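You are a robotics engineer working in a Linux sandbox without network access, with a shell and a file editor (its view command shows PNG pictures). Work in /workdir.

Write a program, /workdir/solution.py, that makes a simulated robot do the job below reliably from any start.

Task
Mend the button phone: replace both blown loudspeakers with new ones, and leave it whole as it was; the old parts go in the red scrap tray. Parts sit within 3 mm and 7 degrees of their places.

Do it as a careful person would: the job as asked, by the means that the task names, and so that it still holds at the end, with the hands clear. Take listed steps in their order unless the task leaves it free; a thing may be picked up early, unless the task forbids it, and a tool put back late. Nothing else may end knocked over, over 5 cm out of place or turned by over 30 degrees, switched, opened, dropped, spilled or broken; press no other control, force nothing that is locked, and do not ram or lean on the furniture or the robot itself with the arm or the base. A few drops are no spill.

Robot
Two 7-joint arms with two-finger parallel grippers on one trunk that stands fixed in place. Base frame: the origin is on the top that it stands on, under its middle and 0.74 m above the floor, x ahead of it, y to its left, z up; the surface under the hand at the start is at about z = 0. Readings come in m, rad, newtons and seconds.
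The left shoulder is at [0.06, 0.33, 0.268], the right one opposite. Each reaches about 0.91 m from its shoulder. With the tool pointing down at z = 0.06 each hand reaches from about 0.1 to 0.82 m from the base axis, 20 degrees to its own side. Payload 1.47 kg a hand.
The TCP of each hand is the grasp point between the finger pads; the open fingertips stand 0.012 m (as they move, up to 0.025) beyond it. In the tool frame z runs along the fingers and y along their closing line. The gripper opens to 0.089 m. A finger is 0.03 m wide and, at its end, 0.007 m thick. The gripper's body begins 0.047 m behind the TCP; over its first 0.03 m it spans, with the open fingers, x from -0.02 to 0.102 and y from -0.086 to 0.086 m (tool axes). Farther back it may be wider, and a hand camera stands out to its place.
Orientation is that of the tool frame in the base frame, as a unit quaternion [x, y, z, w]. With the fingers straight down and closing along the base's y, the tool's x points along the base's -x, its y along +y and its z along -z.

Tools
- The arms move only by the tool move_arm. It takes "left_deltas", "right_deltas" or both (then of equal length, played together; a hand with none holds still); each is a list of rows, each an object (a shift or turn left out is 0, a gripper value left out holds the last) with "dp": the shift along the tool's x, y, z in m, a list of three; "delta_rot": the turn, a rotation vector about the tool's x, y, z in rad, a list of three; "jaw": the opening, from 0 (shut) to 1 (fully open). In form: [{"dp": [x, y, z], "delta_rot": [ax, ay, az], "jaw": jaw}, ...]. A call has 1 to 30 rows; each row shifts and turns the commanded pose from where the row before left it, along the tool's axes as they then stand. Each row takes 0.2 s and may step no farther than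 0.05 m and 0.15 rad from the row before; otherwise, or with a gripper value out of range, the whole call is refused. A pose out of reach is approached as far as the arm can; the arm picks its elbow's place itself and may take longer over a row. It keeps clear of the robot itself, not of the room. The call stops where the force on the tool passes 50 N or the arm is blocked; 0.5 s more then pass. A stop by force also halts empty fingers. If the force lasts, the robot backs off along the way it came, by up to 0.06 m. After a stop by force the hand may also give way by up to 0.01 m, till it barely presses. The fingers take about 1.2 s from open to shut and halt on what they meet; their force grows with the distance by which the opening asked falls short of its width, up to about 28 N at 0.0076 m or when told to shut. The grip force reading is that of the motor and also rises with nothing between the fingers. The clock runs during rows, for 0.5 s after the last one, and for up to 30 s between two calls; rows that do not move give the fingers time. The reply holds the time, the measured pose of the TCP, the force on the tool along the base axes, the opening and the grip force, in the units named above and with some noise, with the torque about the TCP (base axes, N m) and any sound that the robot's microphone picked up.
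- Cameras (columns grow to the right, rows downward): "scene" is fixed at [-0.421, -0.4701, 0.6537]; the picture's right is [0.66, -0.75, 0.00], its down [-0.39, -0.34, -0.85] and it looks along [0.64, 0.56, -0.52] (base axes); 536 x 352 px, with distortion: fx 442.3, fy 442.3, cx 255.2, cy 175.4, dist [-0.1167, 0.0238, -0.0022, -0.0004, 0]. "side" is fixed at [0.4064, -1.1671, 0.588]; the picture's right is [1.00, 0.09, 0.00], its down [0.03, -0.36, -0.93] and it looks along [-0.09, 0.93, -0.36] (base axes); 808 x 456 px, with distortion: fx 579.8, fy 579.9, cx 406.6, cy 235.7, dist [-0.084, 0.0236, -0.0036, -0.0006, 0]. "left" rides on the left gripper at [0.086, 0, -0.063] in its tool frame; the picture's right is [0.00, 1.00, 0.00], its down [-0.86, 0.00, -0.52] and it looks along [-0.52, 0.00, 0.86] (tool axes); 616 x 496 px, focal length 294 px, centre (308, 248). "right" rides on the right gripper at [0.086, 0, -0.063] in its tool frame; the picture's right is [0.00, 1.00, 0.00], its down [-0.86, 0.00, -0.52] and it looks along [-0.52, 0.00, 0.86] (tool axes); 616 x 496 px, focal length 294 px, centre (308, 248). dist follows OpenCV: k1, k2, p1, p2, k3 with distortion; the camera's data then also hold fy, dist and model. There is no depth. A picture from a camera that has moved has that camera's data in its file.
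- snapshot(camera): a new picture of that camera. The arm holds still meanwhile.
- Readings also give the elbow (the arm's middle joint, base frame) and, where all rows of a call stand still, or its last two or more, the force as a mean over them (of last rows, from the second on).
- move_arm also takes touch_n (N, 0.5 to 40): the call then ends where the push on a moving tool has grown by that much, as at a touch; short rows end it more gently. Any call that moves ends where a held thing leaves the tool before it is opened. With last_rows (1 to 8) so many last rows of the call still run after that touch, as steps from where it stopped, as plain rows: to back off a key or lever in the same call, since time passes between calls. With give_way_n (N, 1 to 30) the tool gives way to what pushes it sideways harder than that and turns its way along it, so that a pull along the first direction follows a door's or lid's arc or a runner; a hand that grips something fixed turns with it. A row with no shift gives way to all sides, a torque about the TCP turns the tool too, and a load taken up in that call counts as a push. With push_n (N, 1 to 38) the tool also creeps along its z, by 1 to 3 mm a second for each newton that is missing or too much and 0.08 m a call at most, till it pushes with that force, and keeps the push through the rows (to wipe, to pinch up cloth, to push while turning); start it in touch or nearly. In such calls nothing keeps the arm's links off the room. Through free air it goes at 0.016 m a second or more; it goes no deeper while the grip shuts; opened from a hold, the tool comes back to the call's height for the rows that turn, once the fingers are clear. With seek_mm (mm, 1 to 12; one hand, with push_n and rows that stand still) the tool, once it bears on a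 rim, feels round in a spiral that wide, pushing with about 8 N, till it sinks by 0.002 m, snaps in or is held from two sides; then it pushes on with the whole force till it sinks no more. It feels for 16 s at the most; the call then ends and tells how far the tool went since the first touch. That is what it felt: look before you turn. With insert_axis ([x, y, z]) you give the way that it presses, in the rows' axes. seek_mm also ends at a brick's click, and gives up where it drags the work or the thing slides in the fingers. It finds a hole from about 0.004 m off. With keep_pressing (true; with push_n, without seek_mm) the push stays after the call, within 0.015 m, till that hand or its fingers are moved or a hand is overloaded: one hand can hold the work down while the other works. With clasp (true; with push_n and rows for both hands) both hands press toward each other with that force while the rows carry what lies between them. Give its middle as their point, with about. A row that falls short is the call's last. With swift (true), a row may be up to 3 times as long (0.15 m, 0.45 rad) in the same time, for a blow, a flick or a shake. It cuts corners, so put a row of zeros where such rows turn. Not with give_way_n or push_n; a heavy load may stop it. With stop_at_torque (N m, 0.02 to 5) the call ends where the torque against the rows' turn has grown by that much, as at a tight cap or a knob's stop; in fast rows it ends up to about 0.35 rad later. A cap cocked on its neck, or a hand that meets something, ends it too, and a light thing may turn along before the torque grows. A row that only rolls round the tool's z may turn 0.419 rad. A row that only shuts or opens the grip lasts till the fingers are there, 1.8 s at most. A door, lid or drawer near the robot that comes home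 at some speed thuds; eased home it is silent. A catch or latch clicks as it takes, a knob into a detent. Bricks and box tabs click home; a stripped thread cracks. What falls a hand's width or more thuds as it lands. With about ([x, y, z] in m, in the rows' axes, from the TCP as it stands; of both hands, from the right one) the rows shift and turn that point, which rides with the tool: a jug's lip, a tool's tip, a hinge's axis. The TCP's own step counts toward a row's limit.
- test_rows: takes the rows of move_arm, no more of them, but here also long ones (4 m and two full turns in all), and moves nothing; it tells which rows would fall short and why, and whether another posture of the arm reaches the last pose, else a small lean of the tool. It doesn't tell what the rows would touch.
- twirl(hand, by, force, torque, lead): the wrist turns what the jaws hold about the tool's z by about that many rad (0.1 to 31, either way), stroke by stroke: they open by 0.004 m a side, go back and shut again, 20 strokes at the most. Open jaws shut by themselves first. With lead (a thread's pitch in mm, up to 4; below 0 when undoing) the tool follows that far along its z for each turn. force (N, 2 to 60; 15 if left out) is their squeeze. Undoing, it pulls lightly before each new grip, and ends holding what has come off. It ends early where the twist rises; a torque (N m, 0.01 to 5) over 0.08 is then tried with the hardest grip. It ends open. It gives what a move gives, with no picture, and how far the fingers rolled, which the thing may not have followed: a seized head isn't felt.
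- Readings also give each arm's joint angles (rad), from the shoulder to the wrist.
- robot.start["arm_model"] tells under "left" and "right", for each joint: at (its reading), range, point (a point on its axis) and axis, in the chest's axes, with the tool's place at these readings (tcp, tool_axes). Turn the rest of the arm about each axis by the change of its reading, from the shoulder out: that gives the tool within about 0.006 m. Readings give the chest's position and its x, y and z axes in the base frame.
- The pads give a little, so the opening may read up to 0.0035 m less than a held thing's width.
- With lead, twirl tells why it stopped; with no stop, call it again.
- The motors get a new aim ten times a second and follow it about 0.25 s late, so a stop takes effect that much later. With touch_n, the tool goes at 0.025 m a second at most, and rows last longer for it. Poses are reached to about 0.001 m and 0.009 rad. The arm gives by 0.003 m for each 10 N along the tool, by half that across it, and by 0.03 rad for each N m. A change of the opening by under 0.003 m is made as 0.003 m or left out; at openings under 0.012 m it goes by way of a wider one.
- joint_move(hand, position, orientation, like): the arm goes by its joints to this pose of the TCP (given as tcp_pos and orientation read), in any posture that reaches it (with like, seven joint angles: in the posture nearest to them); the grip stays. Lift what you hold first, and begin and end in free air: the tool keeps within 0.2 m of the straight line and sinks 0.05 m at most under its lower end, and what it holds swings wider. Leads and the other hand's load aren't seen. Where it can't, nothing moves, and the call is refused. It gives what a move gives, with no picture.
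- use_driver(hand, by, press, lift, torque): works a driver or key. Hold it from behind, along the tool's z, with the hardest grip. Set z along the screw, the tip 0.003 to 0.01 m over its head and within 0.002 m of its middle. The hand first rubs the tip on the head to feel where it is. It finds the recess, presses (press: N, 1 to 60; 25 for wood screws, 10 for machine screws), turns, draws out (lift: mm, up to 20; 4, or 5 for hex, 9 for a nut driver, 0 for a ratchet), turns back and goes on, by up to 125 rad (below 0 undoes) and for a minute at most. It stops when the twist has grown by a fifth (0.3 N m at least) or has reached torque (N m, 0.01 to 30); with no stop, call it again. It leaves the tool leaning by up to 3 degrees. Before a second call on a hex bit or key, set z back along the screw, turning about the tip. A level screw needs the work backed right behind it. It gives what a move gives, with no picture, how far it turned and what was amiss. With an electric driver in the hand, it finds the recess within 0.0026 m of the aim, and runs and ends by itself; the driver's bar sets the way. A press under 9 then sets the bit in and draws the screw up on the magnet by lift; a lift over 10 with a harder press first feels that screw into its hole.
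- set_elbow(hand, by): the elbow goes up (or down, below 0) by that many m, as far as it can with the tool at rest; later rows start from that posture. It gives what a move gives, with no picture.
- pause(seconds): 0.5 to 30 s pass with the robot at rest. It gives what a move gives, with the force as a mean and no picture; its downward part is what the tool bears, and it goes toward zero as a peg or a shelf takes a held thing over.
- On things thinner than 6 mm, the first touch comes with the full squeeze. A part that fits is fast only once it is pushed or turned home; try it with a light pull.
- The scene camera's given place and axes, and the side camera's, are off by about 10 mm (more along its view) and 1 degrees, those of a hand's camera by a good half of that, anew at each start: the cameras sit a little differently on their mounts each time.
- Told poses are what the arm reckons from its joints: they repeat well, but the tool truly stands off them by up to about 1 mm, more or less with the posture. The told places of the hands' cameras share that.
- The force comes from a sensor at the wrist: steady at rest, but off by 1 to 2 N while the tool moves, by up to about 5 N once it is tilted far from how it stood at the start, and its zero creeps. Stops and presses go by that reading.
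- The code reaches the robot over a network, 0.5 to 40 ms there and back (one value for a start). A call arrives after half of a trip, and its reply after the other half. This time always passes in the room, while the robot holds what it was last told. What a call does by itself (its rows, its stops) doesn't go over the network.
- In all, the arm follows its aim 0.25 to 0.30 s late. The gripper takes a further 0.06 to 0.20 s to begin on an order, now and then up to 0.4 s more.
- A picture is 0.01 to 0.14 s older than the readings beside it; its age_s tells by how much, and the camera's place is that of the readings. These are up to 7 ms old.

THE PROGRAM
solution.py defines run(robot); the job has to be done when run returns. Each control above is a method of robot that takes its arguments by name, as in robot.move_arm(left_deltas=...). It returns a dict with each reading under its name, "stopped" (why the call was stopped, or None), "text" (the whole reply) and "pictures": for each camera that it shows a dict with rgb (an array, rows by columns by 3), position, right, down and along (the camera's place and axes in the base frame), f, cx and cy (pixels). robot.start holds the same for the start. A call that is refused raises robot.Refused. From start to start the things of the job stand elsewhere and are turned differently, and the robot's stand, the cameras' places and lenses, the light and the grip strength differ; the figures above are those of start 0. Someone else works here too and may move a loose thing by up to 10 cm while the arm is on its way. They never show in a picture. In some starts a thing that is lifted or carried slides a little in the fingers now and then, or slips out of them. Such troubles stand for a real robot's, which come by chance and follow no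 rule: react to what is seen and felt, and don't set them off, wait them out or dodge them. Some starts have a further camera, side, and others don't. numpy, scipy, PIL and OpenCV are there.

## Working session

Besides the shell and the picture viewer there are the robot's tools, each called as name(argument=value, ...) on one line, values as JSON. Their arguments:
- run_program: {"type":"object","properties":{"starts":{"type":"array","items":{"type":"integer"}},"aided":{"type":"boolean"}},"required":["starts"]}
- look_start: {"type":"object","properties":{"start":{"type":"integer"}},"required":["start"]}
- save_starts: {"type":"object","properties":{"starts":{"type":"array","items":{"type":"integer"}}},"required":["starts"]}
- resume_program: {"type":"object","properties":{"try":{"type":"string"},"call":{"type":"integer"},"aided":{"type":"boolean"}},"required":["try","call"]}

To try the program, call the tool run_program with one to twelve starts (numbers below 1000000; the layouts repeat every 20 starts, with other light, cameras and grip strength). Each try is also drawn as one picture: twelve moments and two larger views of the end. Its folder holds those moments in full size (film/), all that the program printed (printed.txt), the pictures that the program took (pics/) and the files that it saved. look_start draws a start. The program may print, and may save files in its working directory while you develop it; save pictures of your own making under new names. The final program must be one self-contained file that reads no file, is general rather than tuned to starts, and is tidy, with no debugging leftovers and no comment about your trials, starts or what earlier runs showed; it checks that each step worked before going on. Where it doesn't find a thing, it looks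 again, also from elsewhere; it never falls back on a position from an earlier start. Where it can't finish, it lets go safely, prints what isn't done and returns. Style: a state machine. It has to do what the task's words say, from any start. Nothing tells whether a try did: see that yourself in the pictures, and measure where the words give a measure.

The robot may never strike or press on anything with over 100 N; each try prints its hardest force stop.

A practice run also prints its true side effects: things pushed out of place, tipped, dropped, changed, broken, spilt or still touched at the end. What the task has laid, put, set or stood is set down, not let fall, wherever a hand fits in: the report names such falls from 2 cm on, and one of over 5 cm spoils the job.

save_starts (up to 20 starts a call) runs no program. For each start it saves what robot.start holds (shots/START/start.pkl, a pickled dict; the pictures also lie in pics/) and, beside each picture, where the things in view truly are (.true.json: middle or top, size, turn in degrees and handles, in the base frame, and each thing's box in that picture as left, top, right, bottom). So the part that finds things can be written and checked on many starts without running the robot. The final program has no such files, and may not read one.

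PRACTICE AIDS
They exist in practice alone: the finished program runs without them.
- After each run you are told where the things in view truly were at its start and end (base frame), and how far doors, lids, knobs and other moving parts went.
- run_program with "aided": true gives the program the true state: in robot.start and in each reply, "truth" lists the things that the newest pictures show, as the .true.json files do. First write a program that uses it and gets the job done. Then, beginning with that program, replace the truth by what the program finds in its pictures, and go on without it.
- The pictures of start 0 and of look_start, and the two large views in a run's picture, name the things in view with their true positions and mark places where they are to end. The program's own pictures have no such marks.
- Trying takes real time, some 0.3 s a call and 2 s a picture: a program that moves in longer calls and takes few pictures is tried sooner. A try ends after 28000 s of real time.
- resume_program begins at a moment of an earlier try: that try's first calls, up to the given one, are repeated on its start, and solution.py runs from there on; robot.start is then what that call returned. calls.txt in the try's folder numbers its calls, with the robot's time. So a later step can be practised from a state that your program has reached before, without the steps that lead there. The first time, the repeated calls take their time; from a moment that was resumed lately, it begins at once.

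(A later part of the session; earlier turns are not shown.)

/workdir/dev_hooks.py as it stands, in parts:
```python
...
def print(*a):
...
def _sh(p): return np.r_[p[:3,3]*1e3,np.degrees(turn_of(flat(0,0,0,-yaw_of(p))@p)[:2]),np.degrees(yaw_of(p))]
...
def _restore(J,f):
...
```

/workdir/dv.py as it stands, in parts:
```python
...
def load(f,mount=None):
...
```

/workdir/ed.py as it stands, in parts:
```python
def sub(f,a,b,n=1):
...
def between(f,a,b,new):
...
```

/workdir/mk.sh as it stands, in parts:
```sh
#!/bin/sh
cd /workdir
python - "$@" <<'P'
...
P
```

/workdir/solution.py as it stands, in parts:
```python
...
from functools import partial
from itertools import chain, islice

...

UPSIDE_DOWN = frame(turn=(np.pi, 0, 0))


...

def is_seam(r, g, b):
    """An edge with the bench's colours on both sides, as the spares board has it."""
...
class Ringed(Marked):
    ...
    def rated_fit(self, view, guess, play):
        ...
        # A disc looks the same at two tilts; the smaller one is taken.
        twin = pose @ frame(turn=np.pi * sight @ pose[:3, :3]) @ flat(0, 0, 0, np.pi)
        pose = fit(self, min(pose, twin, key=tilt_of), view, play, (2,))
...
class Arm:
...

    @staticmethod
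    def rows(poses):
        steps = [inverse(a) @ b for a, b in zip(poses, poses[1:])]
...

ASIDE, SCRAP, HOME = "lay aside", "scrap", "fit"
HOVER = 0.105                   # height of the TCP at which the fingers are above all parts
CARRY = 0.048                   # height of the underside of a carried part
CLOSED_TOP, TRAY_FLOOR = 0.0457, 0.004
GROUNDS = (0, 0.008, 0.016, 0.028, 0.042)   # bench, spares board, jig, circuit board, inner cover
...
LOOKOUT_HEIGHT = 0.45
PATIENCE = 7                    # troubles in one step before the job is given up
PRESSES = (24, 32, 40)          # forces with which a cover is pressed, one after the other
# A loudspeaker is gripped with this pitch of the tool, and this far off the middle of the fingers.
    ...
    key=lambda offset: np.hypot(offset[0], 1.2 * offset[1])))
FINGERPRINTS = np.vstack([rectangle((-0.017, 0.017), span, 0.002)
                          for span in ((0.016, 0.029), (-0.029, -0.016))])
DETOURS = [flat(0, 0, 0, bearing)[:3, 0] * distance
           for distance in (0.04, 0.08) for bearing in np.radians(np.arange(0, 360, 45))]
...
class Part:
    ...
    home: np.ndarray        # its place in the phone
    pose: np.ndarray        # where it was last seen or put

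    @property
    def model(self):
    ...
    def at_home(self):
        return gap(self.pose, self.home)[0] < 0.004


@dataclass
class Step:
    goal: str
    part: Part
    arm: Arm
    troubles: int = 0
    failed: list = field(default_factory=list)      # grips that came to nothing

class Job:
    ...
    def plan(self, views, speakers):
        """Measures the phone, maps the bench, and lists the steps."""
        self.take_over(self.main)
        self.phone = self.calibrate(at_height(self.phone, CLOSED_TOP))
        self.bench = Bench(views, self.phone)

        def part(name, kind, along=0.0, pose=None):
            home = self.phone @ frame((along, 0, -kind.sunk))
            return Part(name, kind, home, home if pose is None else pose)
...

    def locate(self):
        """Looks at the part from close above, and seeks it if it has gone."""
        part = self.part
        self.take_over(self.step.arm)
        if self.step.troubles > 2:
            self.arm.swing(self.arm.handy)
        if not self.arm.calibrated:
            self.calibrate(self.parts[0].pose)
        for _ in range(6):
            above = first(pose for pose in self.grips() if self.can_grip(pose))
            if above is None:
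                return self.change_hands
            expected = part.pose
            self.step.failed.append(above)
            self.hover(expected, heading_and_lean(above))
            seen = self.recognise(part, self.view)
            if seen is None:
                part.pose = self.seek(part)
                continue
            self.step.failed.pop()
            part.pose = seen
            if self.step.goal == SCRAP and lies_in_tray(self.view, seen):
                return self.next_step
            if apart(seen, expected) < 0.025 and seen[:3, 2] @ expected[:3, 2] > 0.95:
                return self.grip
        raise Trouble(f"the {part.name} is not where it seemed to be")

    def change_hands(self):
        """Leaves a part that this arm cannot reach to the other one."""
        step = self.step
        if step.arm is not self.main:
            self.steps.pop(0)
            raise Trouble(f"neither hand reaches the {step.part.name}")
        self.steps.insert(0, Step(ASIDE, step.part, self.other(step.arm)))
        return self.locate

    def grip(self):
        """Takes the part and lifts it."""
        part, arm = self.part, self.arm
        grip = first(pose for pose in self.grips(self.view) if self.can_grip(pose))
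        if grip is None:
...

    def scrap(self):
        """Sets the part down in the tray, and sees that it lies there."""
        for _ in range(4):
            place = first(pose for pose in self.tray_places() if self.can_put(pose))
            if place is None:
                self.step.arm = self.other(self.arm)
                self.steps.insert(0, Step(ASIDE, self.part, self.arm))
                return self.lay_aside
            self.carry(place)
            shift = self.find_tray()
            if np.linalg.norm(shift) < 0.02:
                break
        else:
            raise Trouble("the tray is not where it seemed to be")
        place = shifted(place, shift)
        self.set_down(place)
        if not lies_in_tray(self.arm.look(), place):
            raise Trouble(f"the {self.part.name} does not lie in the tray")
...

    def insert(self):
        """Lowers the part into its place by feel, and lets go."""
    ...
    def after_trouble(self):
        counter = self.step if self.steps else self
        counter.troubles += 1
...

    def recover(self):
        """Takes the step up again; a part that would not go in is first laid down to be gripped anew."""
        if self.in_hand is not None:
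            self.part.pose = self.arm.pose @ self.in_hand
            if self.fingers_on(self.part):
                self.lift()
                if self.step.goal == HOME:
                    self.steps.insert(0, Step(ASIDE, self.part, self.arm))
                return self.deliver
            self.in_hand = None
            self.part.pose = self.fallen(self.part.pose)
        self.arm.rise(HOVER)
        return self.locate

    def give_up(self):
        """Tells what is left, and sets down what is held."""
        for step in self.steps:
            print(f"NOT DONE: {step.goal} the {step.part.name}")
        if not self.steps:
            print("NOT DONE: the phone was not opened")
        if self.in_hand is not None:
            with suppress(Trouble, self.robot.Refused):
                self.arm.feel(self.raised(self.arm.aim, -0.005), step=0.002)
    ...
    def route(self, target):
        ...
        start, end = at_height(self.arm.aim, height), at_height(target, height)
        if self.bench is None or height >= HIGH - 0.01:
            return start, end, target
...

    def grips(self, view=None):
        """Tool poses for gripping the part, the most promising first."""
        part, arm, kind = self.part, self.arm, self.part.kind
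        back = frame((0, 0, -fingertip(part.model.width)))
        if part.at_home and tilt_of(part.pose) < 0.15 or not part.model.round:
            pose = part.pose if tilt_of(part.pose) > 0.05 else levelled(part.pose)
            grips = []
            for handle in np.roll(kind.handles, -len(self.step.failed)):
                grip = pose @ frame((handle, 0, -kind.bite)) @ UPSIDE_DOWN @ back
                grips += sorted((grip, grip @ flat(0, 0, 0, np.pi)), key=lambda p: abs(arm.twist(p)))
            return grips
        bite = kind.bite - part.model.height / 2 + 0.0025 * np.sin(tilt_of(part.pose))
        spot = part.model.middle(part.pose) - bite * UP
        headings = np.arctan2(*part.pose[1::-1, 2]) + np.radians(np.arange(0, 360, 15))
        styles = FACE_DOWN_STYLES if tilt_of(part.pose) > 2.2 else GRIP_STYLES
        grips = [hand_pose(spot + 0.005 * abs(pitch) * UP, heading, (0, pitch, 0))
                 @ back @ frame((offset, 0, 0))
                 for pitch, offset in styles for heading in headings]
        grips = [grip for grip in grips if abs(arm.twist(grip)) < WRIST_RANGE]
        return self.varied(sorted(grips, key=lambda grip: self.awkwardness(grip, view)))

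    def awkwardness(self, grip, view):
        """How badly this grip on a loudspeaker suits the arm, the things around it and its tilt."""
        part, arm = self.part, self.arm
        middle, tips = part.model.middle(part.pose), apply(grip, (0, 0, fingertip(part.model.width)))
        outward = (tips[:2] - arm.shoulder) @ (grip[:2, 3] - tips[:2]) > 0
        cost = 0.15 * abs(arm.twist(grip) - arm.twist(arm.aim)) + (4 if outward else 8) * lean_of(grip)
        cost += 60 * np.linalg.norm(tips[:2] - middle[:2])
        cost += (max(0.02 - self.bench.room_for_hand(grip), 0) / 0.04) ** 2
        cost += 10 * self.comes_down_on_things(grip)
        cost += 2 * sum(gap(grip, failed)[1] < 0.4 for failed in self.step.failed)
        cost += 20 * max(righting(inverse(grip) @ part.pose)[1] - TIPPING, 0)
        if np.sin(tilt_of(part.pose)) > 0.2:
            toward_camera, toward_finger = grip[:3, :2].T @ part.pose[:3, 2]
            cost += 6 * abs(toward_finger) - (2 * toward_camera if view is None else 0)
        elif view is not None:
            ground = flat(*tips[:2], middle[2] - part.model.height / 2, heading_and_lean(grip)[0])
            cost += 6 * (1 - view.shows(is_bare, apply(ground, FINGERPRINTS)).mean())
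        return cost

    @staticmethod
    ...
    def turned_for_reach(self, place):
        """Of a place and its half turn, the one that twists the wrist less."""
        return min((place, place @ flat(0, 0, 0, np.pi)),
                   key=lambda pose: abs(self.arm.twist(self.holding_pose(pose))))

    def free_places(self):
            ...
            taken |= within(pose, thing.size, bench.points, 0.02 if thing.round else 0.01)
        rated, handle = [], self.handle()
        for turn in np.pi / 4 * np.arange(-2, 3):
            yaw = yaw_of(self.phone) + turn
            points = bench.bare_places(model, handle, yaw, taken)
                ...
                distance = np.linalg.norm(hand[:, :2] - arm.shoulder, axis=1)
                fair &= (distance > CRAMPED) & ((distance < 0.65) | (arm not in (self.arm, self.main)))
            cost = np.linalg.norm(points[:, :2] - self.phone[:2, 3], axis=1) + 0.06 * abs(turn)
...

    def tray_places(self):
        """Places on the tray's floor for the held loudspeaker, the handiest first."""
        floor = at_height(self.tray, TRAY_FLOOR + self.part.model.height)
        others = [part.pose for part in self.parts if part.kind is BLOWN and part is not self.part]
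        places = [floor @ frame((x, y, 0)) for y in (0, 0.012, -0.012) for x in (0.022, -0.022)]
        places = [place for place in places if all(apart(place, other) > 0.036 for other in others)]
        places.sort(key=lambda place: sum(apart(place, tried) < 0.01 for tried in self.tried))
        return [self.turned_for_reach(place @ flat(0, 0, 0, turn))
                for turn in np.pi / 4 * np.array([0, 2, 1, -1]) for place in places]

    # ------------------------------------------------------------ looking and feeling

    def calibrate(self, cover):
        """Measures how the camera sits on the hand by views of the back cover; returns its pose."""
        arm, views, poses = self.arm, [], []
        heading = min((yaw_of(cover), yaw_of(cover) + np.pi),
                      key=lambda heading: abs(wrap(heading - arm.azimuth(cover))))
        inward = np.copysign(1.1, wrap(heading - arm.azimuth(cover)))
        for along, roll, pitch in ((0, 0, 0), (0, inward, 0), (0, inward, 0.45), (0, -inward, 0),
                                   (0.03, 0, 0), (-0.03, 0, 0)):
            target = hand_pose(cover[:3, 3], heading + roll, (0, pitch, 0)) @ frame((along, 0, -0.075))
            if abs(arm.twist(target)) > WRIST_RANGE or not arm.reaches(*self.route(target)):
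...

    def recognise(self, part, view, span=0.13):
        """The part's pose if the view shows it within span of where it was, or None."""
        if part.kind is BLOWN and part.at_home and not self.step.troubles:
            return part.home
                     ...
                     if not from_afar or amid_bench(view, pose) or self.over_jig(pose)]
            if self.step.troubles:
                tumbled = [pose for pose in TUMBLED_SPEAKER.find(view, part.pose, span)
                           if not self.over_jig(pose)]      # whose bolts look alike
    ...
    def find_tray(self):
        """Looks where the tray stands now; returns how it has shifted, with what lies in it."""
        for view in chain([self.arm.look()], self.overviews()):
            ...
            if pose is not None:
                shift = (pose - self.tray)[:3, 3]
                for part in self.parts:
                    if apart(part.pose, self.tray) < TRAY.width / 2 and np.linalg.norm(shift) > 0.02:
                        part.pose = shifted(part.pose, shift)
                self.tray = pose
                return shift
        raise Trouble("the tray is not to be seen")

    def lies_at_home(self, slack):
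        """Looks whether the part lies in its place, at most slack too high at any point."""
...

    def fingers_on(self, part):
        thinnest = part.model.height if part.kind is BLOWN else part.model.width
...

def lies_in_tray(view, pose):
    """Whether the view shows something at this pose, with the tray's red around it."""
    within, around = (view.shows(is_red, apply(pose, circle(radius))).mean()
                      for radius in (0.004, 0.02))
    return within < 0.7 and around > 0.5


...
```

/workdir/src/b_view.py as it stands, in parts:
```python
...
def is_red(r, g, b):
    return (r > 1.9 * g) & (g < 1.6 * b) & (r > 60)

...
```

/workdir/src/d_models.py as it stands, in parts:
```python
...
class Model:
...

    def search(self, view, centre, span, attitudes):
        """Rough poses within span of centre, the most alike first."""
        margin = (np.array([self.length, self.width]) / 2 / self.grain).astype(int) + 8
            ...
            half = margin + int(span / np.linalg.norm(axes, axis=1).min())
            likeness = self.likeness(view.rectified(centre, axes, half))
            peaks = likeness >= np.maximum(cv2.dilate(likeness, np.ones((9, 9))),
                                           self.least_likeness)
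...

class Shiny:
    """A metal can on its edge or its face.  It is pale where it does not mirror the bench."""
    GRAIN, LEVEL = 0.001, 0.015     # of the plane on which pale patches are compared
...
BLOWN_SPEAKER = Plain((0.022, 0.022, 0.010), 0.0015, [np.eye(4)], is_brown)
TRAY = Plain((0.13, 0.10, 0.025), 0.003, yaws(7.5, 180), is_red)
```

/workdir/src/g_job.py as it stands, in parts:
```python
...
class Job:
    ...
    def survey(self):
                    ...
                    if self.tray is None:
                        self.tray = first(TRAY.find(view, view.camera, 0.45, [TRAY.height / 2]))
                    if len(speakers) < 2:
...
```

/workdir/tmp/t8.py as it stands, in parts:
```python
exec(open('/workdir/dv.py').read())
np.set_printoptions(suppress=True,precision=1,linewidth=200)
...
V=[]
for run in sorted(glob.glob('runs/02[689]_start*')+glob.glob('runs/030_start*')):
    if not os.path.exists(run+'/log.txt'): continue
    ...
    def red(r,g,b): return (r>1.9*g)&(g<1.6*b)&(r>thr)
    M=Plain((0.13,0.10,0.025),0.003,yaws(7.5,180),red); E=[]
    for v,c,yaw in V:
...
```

View /workdir/tmp/a.png

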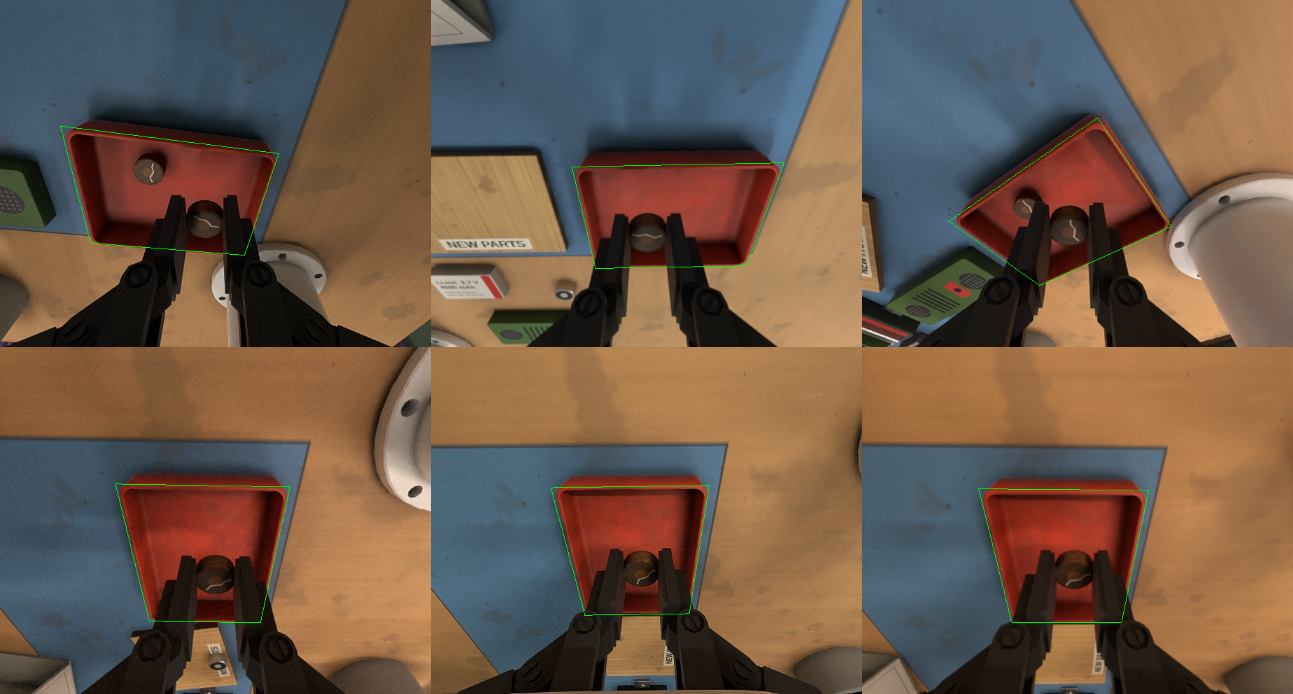

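```bash
cd /workdir; cp -r src old/src_030; python - <<'P'
from ed import *
sub(B,'(g < 1.6 * b) & (r > 60)','(g < 1.6 * b) & (r > 35)')
sub(D,'''            likeness = self.likeness(view.rectified(centre, axes, half))
''','''            likeness = self.likeness(self.top_view(view, centre, axes, half))
''')
sub(D,'''    def search(self, view, centre, span, attitudes):
''','''    def top_view(self, view, centre, axes, half):
        return view.rectified(centre, axes, half)

    def search(self, view, centre, span, attitudes):
''')
sub(D,'''class Shiny:
''','''class Walled(Plain):
    """A plain thing with high walls, which hide ground that is not under it."""

    def top_view(self, view, centre, axes, half):
        top, foot = (view.rectified(centre - z * UP, axes, half) for z in (0, self.height))
        return np.where(self.has_colour(*channels(top))[..., None], foot, top)


class Shiny:
''')
sub(D,'TRAY = Plain(','TRAY = Walled(')
sub(G,'[TRAY.height / 2]','[TRAY.height]')
P
sed -i 's/M=Plain(/M=Walled(/' tmp/t8.py; python tmp/t8.py | head -3
cat > tmp/t9.py <<'P'
exec(open('/workdir/dv.py').read())
np.set_printoptions(suppress=True,precision=0,linewidth=200)
for run in sorted(glob.glob('runs/02[68]_start*')+glob.glob('runs/030_start*')):
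    R=[]
    for i in (1,2,3,4):
        v=load(f'{run}/v00{i}.pkl'); T=[t for t in v.d['truth'] or [] if 'tray' in t['name']]
        p=first(TRAY.find(v,v.camera,.45,[.025]))
        R.append(('-' if not T else 'x') if p is None else ('FALSE',p[:2,3]*1e3) if not T else (p[:2,3]-(T[0].get('centre') or T[0].get('top'))[:2])*1e3)
    print(run[5:],*R)
P
python tmp/t9.py
```

```text
50
35 0.025 miss 0 mean [0.1 0.3 0. ] sd [1.5 2.  0.2] max [2.9 5.1 1. ]
[5.4 4.3 4.1 4.1 4.1 4.1 4.1 3.6 3.6 2.7 2.7 2.7 2.7 2.7]
026_start21 [5. 3.] [5. 3.] [-3. -2.] [-3. -2.]
026_start23 x x x [14. -1.]
026_start25 [-6.  2.] [-6.  3.] [ 0. 12.] [ 0. 12.]
026_start30 [ -0. -13.] [ -0. -13.] [-0. -3.] [-0. -3.]
026_start33 [-7. 11.] [-7. 11.] [-1. -4.] [-1. -4.]
026_start36 [ -6. -18.] [ 12. -18.] [-2. -2.] [-2. -5.]
026_start38 [-10.  -6.] [-10.  -3.] [ 7. -9.] [ 8. -8.]
026_start46 [-10. -22.] [ -9. -21.] [10.  3.] [10.  3.]
026_start48 [-7. -6.] [-7. -6.] [ 3. -7.] [ 3. -6.]
028_start36 [ -5. -18.] [ -5. -18.] [-2. -3.] [-2. -3.]
028_start38 [-11.  -3.] [-10.  -3.] [ 8. -9.] [ 8. -9.]
028_start46 [ -9. -21.] [ -9. -24.] [8. 3.] [9. 3.]
030_start40 [  6. -12.] [  6. -15.] [-1.  3.] [-0.  3.]
030_start41 [ 0. -3.] [-3. -3.] [-3.  3.] [-3.  4.]
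030_start42 [ 6. -4.] [ 6. -3.] [-6. -9.] [-5. -9.]
030_start43 x x [5. 8.] [-4. -5.]
030_start44 [-6. -6.] [-5. -6.] [-1. -3.] [ 0. -3.]
030_start45 [3. 6.] [3. 9.] [ 5. -6.] [ 6. -6.]
030_start47 [ 3. -2.] [-3. -3.] [ 9. -3.] [ 9. -3.]
030_start49 [-3. -2.] [-3. -3.] [ 6. -0.] [ 6. -0.]
030_start53 [9. 9.] [-3. 10.] [ 5. -4.] [ 5. -4.]
030_start56 [ -4. -12.] [ -7. -12.] [ 1. -3.] [ 1. -3.]
030_start63 x x x [-3.  3.]
030_start76 [10. -6.] [10. -6.] [ 1. -3.] [ 1. -3.]
```

```bash
cd /workdir; python - <<'P'
from ed import *
sub(G,'''ASIDE, SCRAP, HOME = "lay aside", "scrap", "fit"
''','''ASIDE, SCRAP, HOME, CHECK = "lay aside", "scrap", "fit", "check"
''')
sub(G,'''PATIENCE = 7                    # troubles in one step before the job is given up
''','''PATIENCE = 11                   # troubles with one part before the job is given up
''')
sub(G,'''FINGERPRINTS = np.vstack([rectangle((-0.017, 0.017), span, 0.002)
                          for span in ((0.016, 0.029), (-0.029, -0.016))])
''','''# The ground under the fingertips when they stand open around a loudspeaker.
FINGERPRINTS = np.vstack([rectangle((-0.016, 0.016), span, 0.002)
                          for span in ((0.017, 0.027), (-0.027, -0.017))])
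''')
sub(G,'''    pose: np.ndarray        # where it was last seen or put
''','''    pose: np.ndarray        # where it was last seen or put
    troubles: int = 0
''')
sub(G,'''        return gap(self.pose, self.home)[0] < 0.004
''','''        return gap(self.pose, self.home)[0] < 0.004

    def seated(self, slack):
        """Whether it lies in its place, at most slack too high at any point."""
        off = inverse(self.home) @ self.pose
        rise = off[2, 3] + max(tilt_of(off) - 0.01, 0) * self.model.length
        return np.linalg.norm(off[:2, 3]) < 0.0015 and rise < slack
''')
sub(G,'''    arm: Arm
    troubles: int = 0
''','''    arm: Arm
''')
sub(G,'self.phone = self.calibrate(at_height(self.phone, CLOSED_TOP))','self.phone = self.calibrate(BACK_COVER, at_height(self.phone, CLOSED_TOP))')
between(G,'''    def locate(self):''','''    def grip(self):''','''    def locate(self):
        """Looks at the part from close above, and seeks it if it has gone."""
        step, part = self.step, self.part
        self.take_over(step.arm)
        if part.troubles > 2:
            self.arm.swing(self.arm.handy)
        for gauge in sorted(self.parts[:3], key=lambda gauge: self.arm.stretch(gauge.pose)):
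            if not self.arm.calibrated and gauge is not part:
                with suppress(Trouble):
                    self.calibrate(gauge.model, gauge.pose)
        for _ in range(5):
            above = first(pose for pose in self.grips() if self.can_grip(pose))
            if above is None:
                return self.change_hands
            expected = part.pose
            step.failed.append(above)
            self.hover(expected, heading_and_lean(above))
            seen = self.recognise(part, self.view)
            if seen is None:
                part.pose = self.seek(part)
                continue
            step.failed.pop()
            part.pose = seen
            if apart(seen, expected) > 0.025 or seen[:3, 2] @ expected[:3, 2] < 0.95:
                continue
            if self.goal_is_met():
                return self.next_step
            if step.goal == CHECK:
                step.goal = HOME
                raise Trouble(f"the {part.name} has been knocked out of its place")
            return self.grip
        raise Trouble(f"the {part.name} is not where it seemed to be")

    def change_hands(self):
        """Leaves to the other arm what this one cannot reach."""
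        step, other = self.step, self.other(self.arm)
        if step.goal in (HOME, CHECK):
            self.steps.insert(0, Step(ASIDE, step.part, other))
        else:
            step.arm = other
            if self.in_hand is not None:
                self.steps.insert(0, Step(ASIDE, step.part, self.arm))
        raise Trouble(f"the {self.arm.side} hand cannot {step.goal} the {step.part.name}")

''')
between(G,'''    def scrap(self):''','''    def insert(self):''','''    def scrap(self):
        """Sets the part down in the tray, and sees that it lies there."""
        tray_is_found = False
        for _ in range(5):
            place = first(pose for pose in self.tray_places() if self.can_put(pose))
            if place is None:
                return self.change_hands
            if tray_is_found:
                self.set_down(place)
                if not lies_in_tray(self.arm.look(), place):
                    raise Trouble(f"the {self.part.name} does not lie in the tray")
                return self.next_step
            self.carry(place)
            tray_is_found = self.find_tray() < 0.02
        raise Trouble("the tray is not where it seemed to be")

''')
sub(G,'counter = self.step if self.steps else self','counter = self.part if self.steps else self')
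between(G,'''    def recover(self):''','''    def give_up(self):''','''    def recover(self):
        """Takes the step up again.

        A part that did not get into its place is first laid aside to be gripped
        anew, and the loose parts that it may have knocked are checked.
        """
        part = self.part
        if self.in_hand is not None:
            part.pose = self.arm.pose @ self.in_hand
            if self.step.goal == HOME:
                beneath = {INNER: NEW, COVER: CELL}.get(part.kind)
                self.steps[:0] = [Step(ASIDE, part, self.arm)] + [
                    Step(CHECK, other, self.arm) for other in self.parts if other.kind is beneath]
            if self.fingers_on(part):
                self.lift()
                return self.deliver
            self.in_hand = None
            part.pose = self.fallen(part.pose)
        self.arm.rise(HOVER)
        return self.locate

''')
between(G,'''    def grips(self, view=None):''','''    @staticmethod
    def varied''','''    def grips(self, view=None):
        """Tool poses for gripping the part, the most promising first."""
        part = self.part
        if part.at_home and tilt_of(part.pose) < 0.15 or not part.model.round:
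            return self.grips_across()
        return self.grips_around(view)

    def grips_across(self):
        """Grips across the part's width; the tool leans with it, or else less than it."""
        part, kind = self.part, self.part.kind
        tilted = tilt_of(part.pose) > 0.05
        pose = part.pose if tilted else levelled(part.pose)
        slope = turn_of(inverse(levelled(pose)) @ pose)
        for ease in (0, 0.5, 1) if tilted else (0,):
            depth = kind.bite + ease * abs(slope[0]) * part.model.width / 2
            for handle in np.roll(kind.handles, -len(self.step.failed)):
                grip = (pose @ frame((handle, 0, -depth), -ease * slope) @ UPSIDE_DOWN
                        @ frame((0, 0, -fingertip(part.model.width))))
                yield from sorted((grip, grip @ HALF_TURN), key=lambda p: abs(self.arm.twist(p)))

    def grips_around(self, view):
        """Grips on a loudspeaker from all sides; one that leans is gripped as deep as can be."""
        part, tilt = self.part, tilt_of(self.part.pose)
        deeper = np.interp(tilt, (0.15, 0.4, 1.0, 1.4, np.pi), (0, 0.0045, 0.0045, 0.0025, 0))
        spot = part.model.middle(part.pose) - (part.kind.bite - part.model.height / 2 + deeper) * UP
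        headings = np.arctan2(*part.pose[1::-1, 2]) + np.radians(np.arange(0, 360, 15))
        grips = [hand_pose(spot + 0.005 * abs(pitch) * UP, heading, (0, pitch, 0))
                 @ frame((offset, 0, -fingertip(part.model.width)))
                 for pitch, offset in (FACE_DOWN_STYLES if tilt > 2.2 else GRIP_STYLES)
                 for heading in headings]
        grips = [grip for grip in grips if abs(self.arm.twist(grip)) < WRIST_RANGE]
        return self.varied(sorted(grips, key=lambda grip: self.awkwardness(grip, view)))

    def awkwardness(self, grip, view):
        """How badly a grip on a loudspeaker suits the arm, the things around it and its tilt."""
        part, arm = self.part, self.arm
        middle = part.model.middle(part.pose)
        tips = apply(grip, (0, 0, fingertip(part.model.width)))
        outward = (tips[:2] - arm.shoulder) @ (grip[:2, 3] - tips[:2]) > 0
        cost = 0.15 * abs(arm.twist(grip) - arm.twist(arm.aim))
        cost += (4 if outward else 8) * lean_of(grip) + 60 * np.linalg.norm(tips[:2] - middle[:2])
        cost += (max(0.02 - self.bench.room_for_hand(grip), 0) / 0.04) ** 2
        cost += 10 * self.comes_down_on_things(grip)
        cost += 20 * max(righting(inverse(grip) @ part.pose)[1] - TIPPING, 0)
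        for distance, angle in (gap(grip, failed) for failed in self.step.failed):
            cost += (angle < 0.4) * (2 if distance < 0.006 else 1)
        if np.sin(tilt_of(part.pose)) > 0.2:
            toward_camera, toward_finger = grip[:3, :2].T @ part.pose[:3, 2]
            cost += 6 * abs(toward_finger) - (2 * toward_camera if view is None else 0)
        elif view is not None:
            foot = middle - part.model.height / 2 * UP
            prints = apply(flat(*tips[:2], foot[2], heading_and_lean(grip)[0]), FINGERPRINTS)
            cost += 8 * np.sqrt(1 - on_same_ground(view, foot, prints).mean())
        return cost

''')
sub(G,'''        """Of a place and its half turn, the one that twists the wrist less."""
        return min((place, place @ flat(0, 0, 0, np.pi)),
                   key=lambda pose: abs(self.arm.twist(self.holding_pose(pose))))
''','''        """Of a place and its half turn, the one that suits the arm better."""
        def strain(pose):
            tool = self.holding_pose(pose)
            twist, cramp = abs(self.arm.twist(tool)), max(0.18 - self.arm.stretch(tool), 0)
            return twist > WRIST_RANGE, twist + 400 * cramp

        return min((place, place @ HALF_TURN), key=strain)
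''')
sub(A,'''UPSIDE_DOWN = frame(turn=(np.pi, 0, 0))
''','''UPSIDE_DOWN, HALF_TURN = frame(turn=(np.pi, 0, 0)), frame(turn=(0, 0, np.pi))
''')
sub(D,"@ flat(0, 0, 0, np.pi)","@ HALF_TURN")
sub(G,'''        rated, handle = [], self.handle()
''','''        rated, handle = [], self.handle()
        users = [step.arm for step in self.steps if step.part is self.part]
''')
sub(G,"(arm not in (self.arm, self.main))","(arm not in users)")
between(G,'''    def tray_places(self):''','''    # ------------------------------------------------------------ looking and feeling''','''    def tray_places(self):
        """Places on the tray's floor for the held loudspeaker; near and roomy ones come first."""
        model, rated = self.part.model, []
        floor = at_height(self.tray, TRAY_FLOOR + model.height)
        walls = np.array(TRAY.size[:2]) / 2 - TRAY_WALL
        others = [part.pose for part in self.parts if part.kind is BLOWN and part is not self.part]
        for x, y, turn in product(range(-4, 5), range(-3, 4), range(4)):
            place = self.turned_for_reach(floor @ flat(0.008 * x, 0.007 * y, 0, turn * np.pi / 4))
            tool = self.holding_pose(place)
            prints = apply(tool @ frame((0, 0, fingertip(model.width))), FINGERPRINTS)
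            room = (walls - abs(apply(inverse(floor), prints)[:, :2])).min()
            for other in others:
                from_fingers = np.linalg.norm(prints[:, :2] - other[:2, 3], axis=1).min()
                room = min(room, from_fingers - model.width / 2, apart(place, other) - model.width)
            cost = self.arm.stretch(place) + 0.01 * abs(self.arm.twist(tool))
            cost += 0.05 * sum(apart(place, tried) < 0.01 for tried in self.tried)
            if room > 0.005:
                rated.append((cost + 10 * max(0.012 - room, 0), place))
        return [place for _, place in sorted(rated, key=lambda pair: pair[0])][:100]

''')
sub(G,"CLOSED_TOP, TRAY_FLOOR = 0.0457, 0.004","CLOSED_TOP, TRAY_FLOOR, TRAY_WALL = 0.0457, 0.004, 0.004")
sub(A,"from itertools import chain, islice","from itertools import chain, islice, product")
between(G,'''    def calibrate(self, cover):''','''    def recognise(''','''    def calibrate(self, model, spot):
        """Measures how the camera sits on the hand by views of a level part; returns its pose."""
        arm, views, poses = self.arm, [], []
        heading = min((yaw_of(spot), yaw_of(spot) + np.pi),
                      key=lambda heading: abs(wrap(heading - arm.azimuth(spot))))
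        inward = np.copysign(1.1, wrap(heading - arm.azimuth(spot)))
        for along, roll, pitch in ((0, 0, 0), (0, inward, 0), (0, inward, 0.45), (0, -inward, 0),
                                   (0.03, 0, 0), (-0.03, 0, 0)):
            target = hand_pose(spot[:3, 3], heading + roll, (0, pitch, 0))
            target = target @ frame((along, 0, -0.075))
            if abs(arm.twist(target)) > WRIST_RANGE or not self.can_grip(target):
                continue
            arm.travel(*self.route(target), opening=FULL_OPENING, rest=1)
            view = arm.look()
            near = [flat(0, 0, 0, yaw_of(spot) + turn) for turn in (-0.07, 0, 0.07)]
            heights = [spot[2, 3] + 0.007 * step for step in range(-2, 3)]
            pose = first(model.find(view, spot, 0.05, heights, near))
            if pose is not None:
                views.append(view)
                poses.append(pose)
                spot = flat(*pose[:2, 3], spot[2, 3], yaw_of(pose))
        if len(views) < 4:
            raise Trouble("the camera could not be measured")
        arm.calibrated = True
        return levelled(fit_mount(model, spot, views, poses))

''')
sub(G,'''        self.take_over(self.main)
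        self.phone = self.calibrate(BACK_COVER, at_height(self.phone, CLOSED_TOP))
        self.bench = Bench(views, self.phone)
''','''        self.bench = Bench(views, self.phone)
        self.take_over(self.main)
        self.phone = self.calibrate(BACK_COVER, at_height(self.phone, CLOSED_TOP))
''')
sub(G,"if self.bench is None or height >= HIGH - 0.01:","if height >= HIGH - 0.01:")
sub(G,"part.at_home and not self.step.troubles","part.at_home and not part.troubles")
sub(G,"            if self.step.troubles:\n","            if part.troubles:\n")
sub(G,'''"""Looks where the tray stands now; returns how it has shifted, with what lies in it."""''','''"""Looks where the tray stands now, with what lies in it; returns how far it has shifted."""''')
sub(G,'''                shift = (pose - self.tray)[:3, 3]
                for part in self.parts:
                    if apart(part.pose, self.tray) < TRAY.width / 2 and np.linalg.norm(shift) > 0.02:
                        part.pose = shifted(part.pose, shift)
                self.tray = pose
                return shift
''','''                distance = apart(pose, self.tray)
                for part in self.parts:
                    if distance > 0.02 and within(self.tray, TRAY.size, part.pose[:3, 3]):
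                        part.pose = shifted(part.pose, (pose - self.tray)[:3, 3])
                self.tray = pose
                return distance
''')
between(G,'''    def lies_at_home(self, slack):''','''    def fingers_on''','''    def goal_is_met(self):
        """Whether the part, as it has just been seen, needs no handling in this step."""
        goal, part = self.step.goal, self.part
        if goal == SCRAP:
            return lies_in_tray(self.view, part.pose)
        if goal == ASIDE and self.arm is self.main:
            return tilt_of(part.pose) < 0.05 and abs(part.pose[2, 3] - part.model.height) < 0.003
        return goal == CHECK and part.seated(0.0015)

    def lies_at_home(self, slack):
        """Looks whether the part is seated in its place."""
        part = self.part
        self.hover(part.home, (heading_and_lean(self.arm.aim)[0], (0, 0, 0)))
        pose = first(part.model.confirm(self.view, [part.home]))
        if pose is not None:
            part.pose = self.view.settled(pose, [part.home[2, 3]]) if part.model.round else pose
        return pose is not None and part.seated(slack)

''')
sub(G,'''def lies_in_tray(view, pose):
    """Whether the view shows something at this pose, with the tray's red around it."""
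    within, around = (view.shows(is_red, apply(pose, circle(radius))).mean()
                      for radius in (0.004, 0.02))
    return within < 0.7 and around > 0.5
''','''def on_same_ground(view, foot, points):
    """Whether the points lie on the bare patch on which a loudspeaker stands."""
    around = view.shows(bare_patches, foot + circle(0.024))
    return view.shows(bare_patches, points) == 1 + np.bincount(around, minlength=2)[1:].argmax()


def lies_in_tray(view, pose):
    """Whether the view shows something at this pose, with the tray's red around it."""
    inside, around = (view.shows(is_red, apply(pose, circle(radius))).mean()
                      for radius in (0.004, 0.02))
    return inside < 0.7 and around > 0.5
''')
sub(B,'''def is_seam(''','''def bare_patches(r, g, b):
    """Numbers the bare areas; the spares board gets a number of its own."""
    return ndimage.label(is_bare(r, g, b))[0]


def is_seam(''')
P
cat > tmp/g1.py <<'P'
import pickle,sys,numpy as np,glob,re
src=open('/workdir/solution.py').read(); exec(src); import builtins; print=builtins.print
def load(f):
    d=pickle.load(open(f,'rb')); p=dict(d['pic']); p['rgb']=cv2.imdecode(d['png'],1)[:,:,::-1]
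    v=View(p,d['pose'][:3,3],d['mount'].copy()); v.d=d; return v
class R: start=pickle.load(open('/workdir/shots/16/start.pkl','rb'))
def job(run,t):
    fs=[f for f in sorted(glob.glob(f'/workdir/runs/{run}/state*.pkl'),key=lambda f:int(f.split('state')[-1][:-4])) if int(f.split('state')[-1][:-4])<=t*10]
    J=Job(R); _restore(J,fs[-1]); _J[0]=J; return J
P
cat > tmp/g2.py <<'P'
exec(open('/workdir/tmp/g1.py').read())
import time
for run,t,vs in (('030_start56',300,(38,39,43,45)),('026_start46',200,(30,31))):
  for i in vs:
    J=job(run,t); v=load(f'/workdir/runs/{run}/v{i:03d}.pkl'); J.arm.aim=v.d['pose']
    T=min((t for t in v.d['truth'] if t['name']=='new loudspeaker'),key=lambda t:t['centre'][2]); J.part.pose=flat(*T['centre'][:2],.01,0)
    t0=time.time(); G=J.grips(v)
    print(run,i,round(time.time()-t0,2),[(round(np.degrees(heading_and_lean(g)[0])),round(heading_and_lean(g)[1][1],2),round(1e3*apply(inverse(g),J.part.pose[:3,3])[0]),round(J.awkwardness(g,v),1),round(J.bench.room_for_hand(g),3)) for g in G[:4]])
for run in ('030_start76','030_start49','030_start43'):
    J=job(run,1e3); J=[j for j in (job(run,t) for t in range(100,200,5) if glob.glob(f'/workdir/runs/{run}/state0*')) if j.steps[0].goal==SCRAP][0]
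    J.in_hand=UPSIDE_DOWN@frame((0,0,-.02))
    for k in range(2):
        t0=time.time(); Pl=J.tray_places(); print(run,len(Pl),round(time.time()-t0,2),_sh(J.tray)[[0,1,5]],[_sh(p)[[0,1,5]] for p in Pl[:5]])
        J.part.pose=Pl[0]; J.steps.pop(0)
# lies_in_tray
for run in sorted(glob.glob('/workdir/runs/030_start*')):
    L=open(run+'/log.txt').read().split('\n'); out=[]
    for i,l in enumerate(L):
        if l.startswith('done: scrap') and 'set_down' in L[i-2]:
            v=load(run+'/v%s.pkl'%re.search(r'v(\d+)',L[i-1]).group(1)); p=v.d['ppose']
            out.append([round(v.shows(is_red,apply(p,circle(r))).mean(),2) for r in (.004,.02)])
    print(run[-7:],out)
P
./mk.sh dev_hooks.py; cd tmp; python g2.py 2>&1 | sed 's/np.float64//g; s/array//g'
```

```text
1764 lines
030_start56 38 0.33 [(-150, (0.0), 8, (3.5), (0.031)), (15, (0.0), -8, (4.0), (-0.008)), (-105, (0.0), 8, (5.3), (0.049)), (60, (0.0), -8, (5.5), (-0.019))]
030_start56 39 0.11 [(-150, (0.0), 8, (3.6), (0.031)), (15, (0.0), -8, (4.0), (-0.008)), (-105, (0.0), 8, (5.3), (0.049)), (60, (0.0), -8, (5.6), (-0.019))]
030_start56 43 0.18 [(-150, (0.0), 8, (2.7), (0.03)), (15, (0.0), -8, (3.7), (-0.009)), (-105, (0.0), 8, (5.1), (0.048)), (60, (0.0), -8, (5.3), (-0.02))]
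030_start56 45 0.19 [(-150, (0.0), 8, (2.0), (0.028)), (30, (0.0), -8, (3.2), (-0.032)), (45, (0.25), 1, (4.7), (0.007)), (-105, (0.0), 8, (4.9), (0.047))]
026_start46 30 0.18 [(45, (0.0), -8, (2.4), (0.114)), (-135, (0.0), 8, (2.9), (0.083)), (45, (0.25), 1, (4.3), (0.093)), (0, (0.0), -8, (4.6), (0.103))]
026_start46 31 0.18 [(45, (0.0), -8, (1.5), (0.114)), (-135, (0.0), 8, (2.0), (0.083)), (45, (0.25), 1, (3.6), (0.093)), (-135, (-0.25), -1, (4.1), (0.074))]
030_start76 100 0.15 [ 185.2 -225.    90. ] [([ 178.2, -193. ,  -90. ]), ([ 185.2, -193. ,  -90. ]), ([ 192.2, -193. ,  -90. ]), ([ 178.2, -201. ,  -90. ]), ([ 185.2, -201. ,  -90. ])]
030_start76 48 0.15 [ 185.2 -225.    90. ] [([ 178.2, -233. ,  -90. ]), ([ 185.2, -233. ,  -90. ]), ([ 192.2, -233. ,  -90. ]), ([ 178.2, -241. ,  -90. ]), ([ 185.2, -241. ,  -90. ])]
030_start49 100 0.15 [ 275.3 -218.4   90. ] [([ 268.3, -186.4,  -90. ]), ([ 275.3, -186.4,  -90. ]), ([ 282.3, -186.4,  -90. ]), ([ 268.3, -194.4,  -90. ]), ([ 275.3, -194.4,  -90. ])]
030_start49 45 0.16 [ 275.3 -218.4   90. ] [([ 268.3, -226.4,  -90. ]), ([ 275.3, -226.4,  -90. ]), ([ 282.3, -226.4,  -90. ]), ([ 268.3, -234.4,  -90. ]), ([ 275.3, -234.4,  -90. ])]
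030_start43 100 0.15 [ 495.7 -385.6  135. ] [([ 468.1, -368. ,  -45. ]), ([ 473.1, -363. ,  -45. ]), ([ 473.8, -373.6,  -45. ]), ([ 478. , -358.1,  -45. ]), ([ 474.5, -384.2,   45. ])]
030_start43 45 0.16 [ 495.7 -385.6  135. ] [([ 496.4, -396.2,  -45. ]), ([ 501.4, -391.3,  -45. ]), ([ 507. , -396.9,   -0. ]), ([ 502.1, -401.9,  -45. ]), ([ 506.3, -386.3,  -45. ])]
start40 [[(0.0), (1.0)], [(0.0), (1.0)]]
start41 [[(0.0), (1.0)], [(0.0), (1.0)]]
start42 [[(0.0), (0.98)], [(0.0), (0.96)]]
start43 [[(0.0), (1.0)], [(0.0), (1.0)]]
start44 [[(0.0), (1.0)], [(0.0), (1.0)]]
start45 [[(0.0), (1.0)], [(0.0), (1.0)]]
start47 [[(0.0), (0.9)], [(0.0), (0.97)]]
start49 [[(0.0), (1.0)], [(0.0), (1.0)]]
start53 [[(0.0), (0.99)], [(0.0), (1.0)]]
start56 [[(0.0), (1.0)], [(0.0), (1.0)]]
start63 [[(0.0), (1.0)], [(0.0), (0.99)]]
start76 [[(0.0), (0.99)]]
```

```bash
cd /workdir; python - <<'P'
from ed import *
sub(G,'''            if apart(seen, expected) > 0.025 or seen[:3, 2] @ expected[:3, 2] < 0.95:
                continue
            if self.goal_is_met():
                return self.next_step
            if step.goal == CHECK:
                step.goal = HOME
                raise Trouble(f"the {part.name} has been knocked out of its place")
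            return self.grip
''','''            if self.goal_is_met():
                return self.next_step
            if step.goal == CHECK:
                step.goal = HOME
                raise Trouble(f"the {part.name} has been knocked out of its place")
            if apart(seen, expected) < 0.025 and seen[:3, 2] @ expected[:3, 2] > 0.95:
                return self.grip
''')
sub(G,'''at_height(self.phone, CLOSED_TOP))
''','''at_height(self.phone, CLOSED_TOP))
        self.bench = Bench(views, self.phone)       # anew, now that the camera is measured
''')
P
./mk.sh dev_hooks.py
```

```text
1764 lines
```

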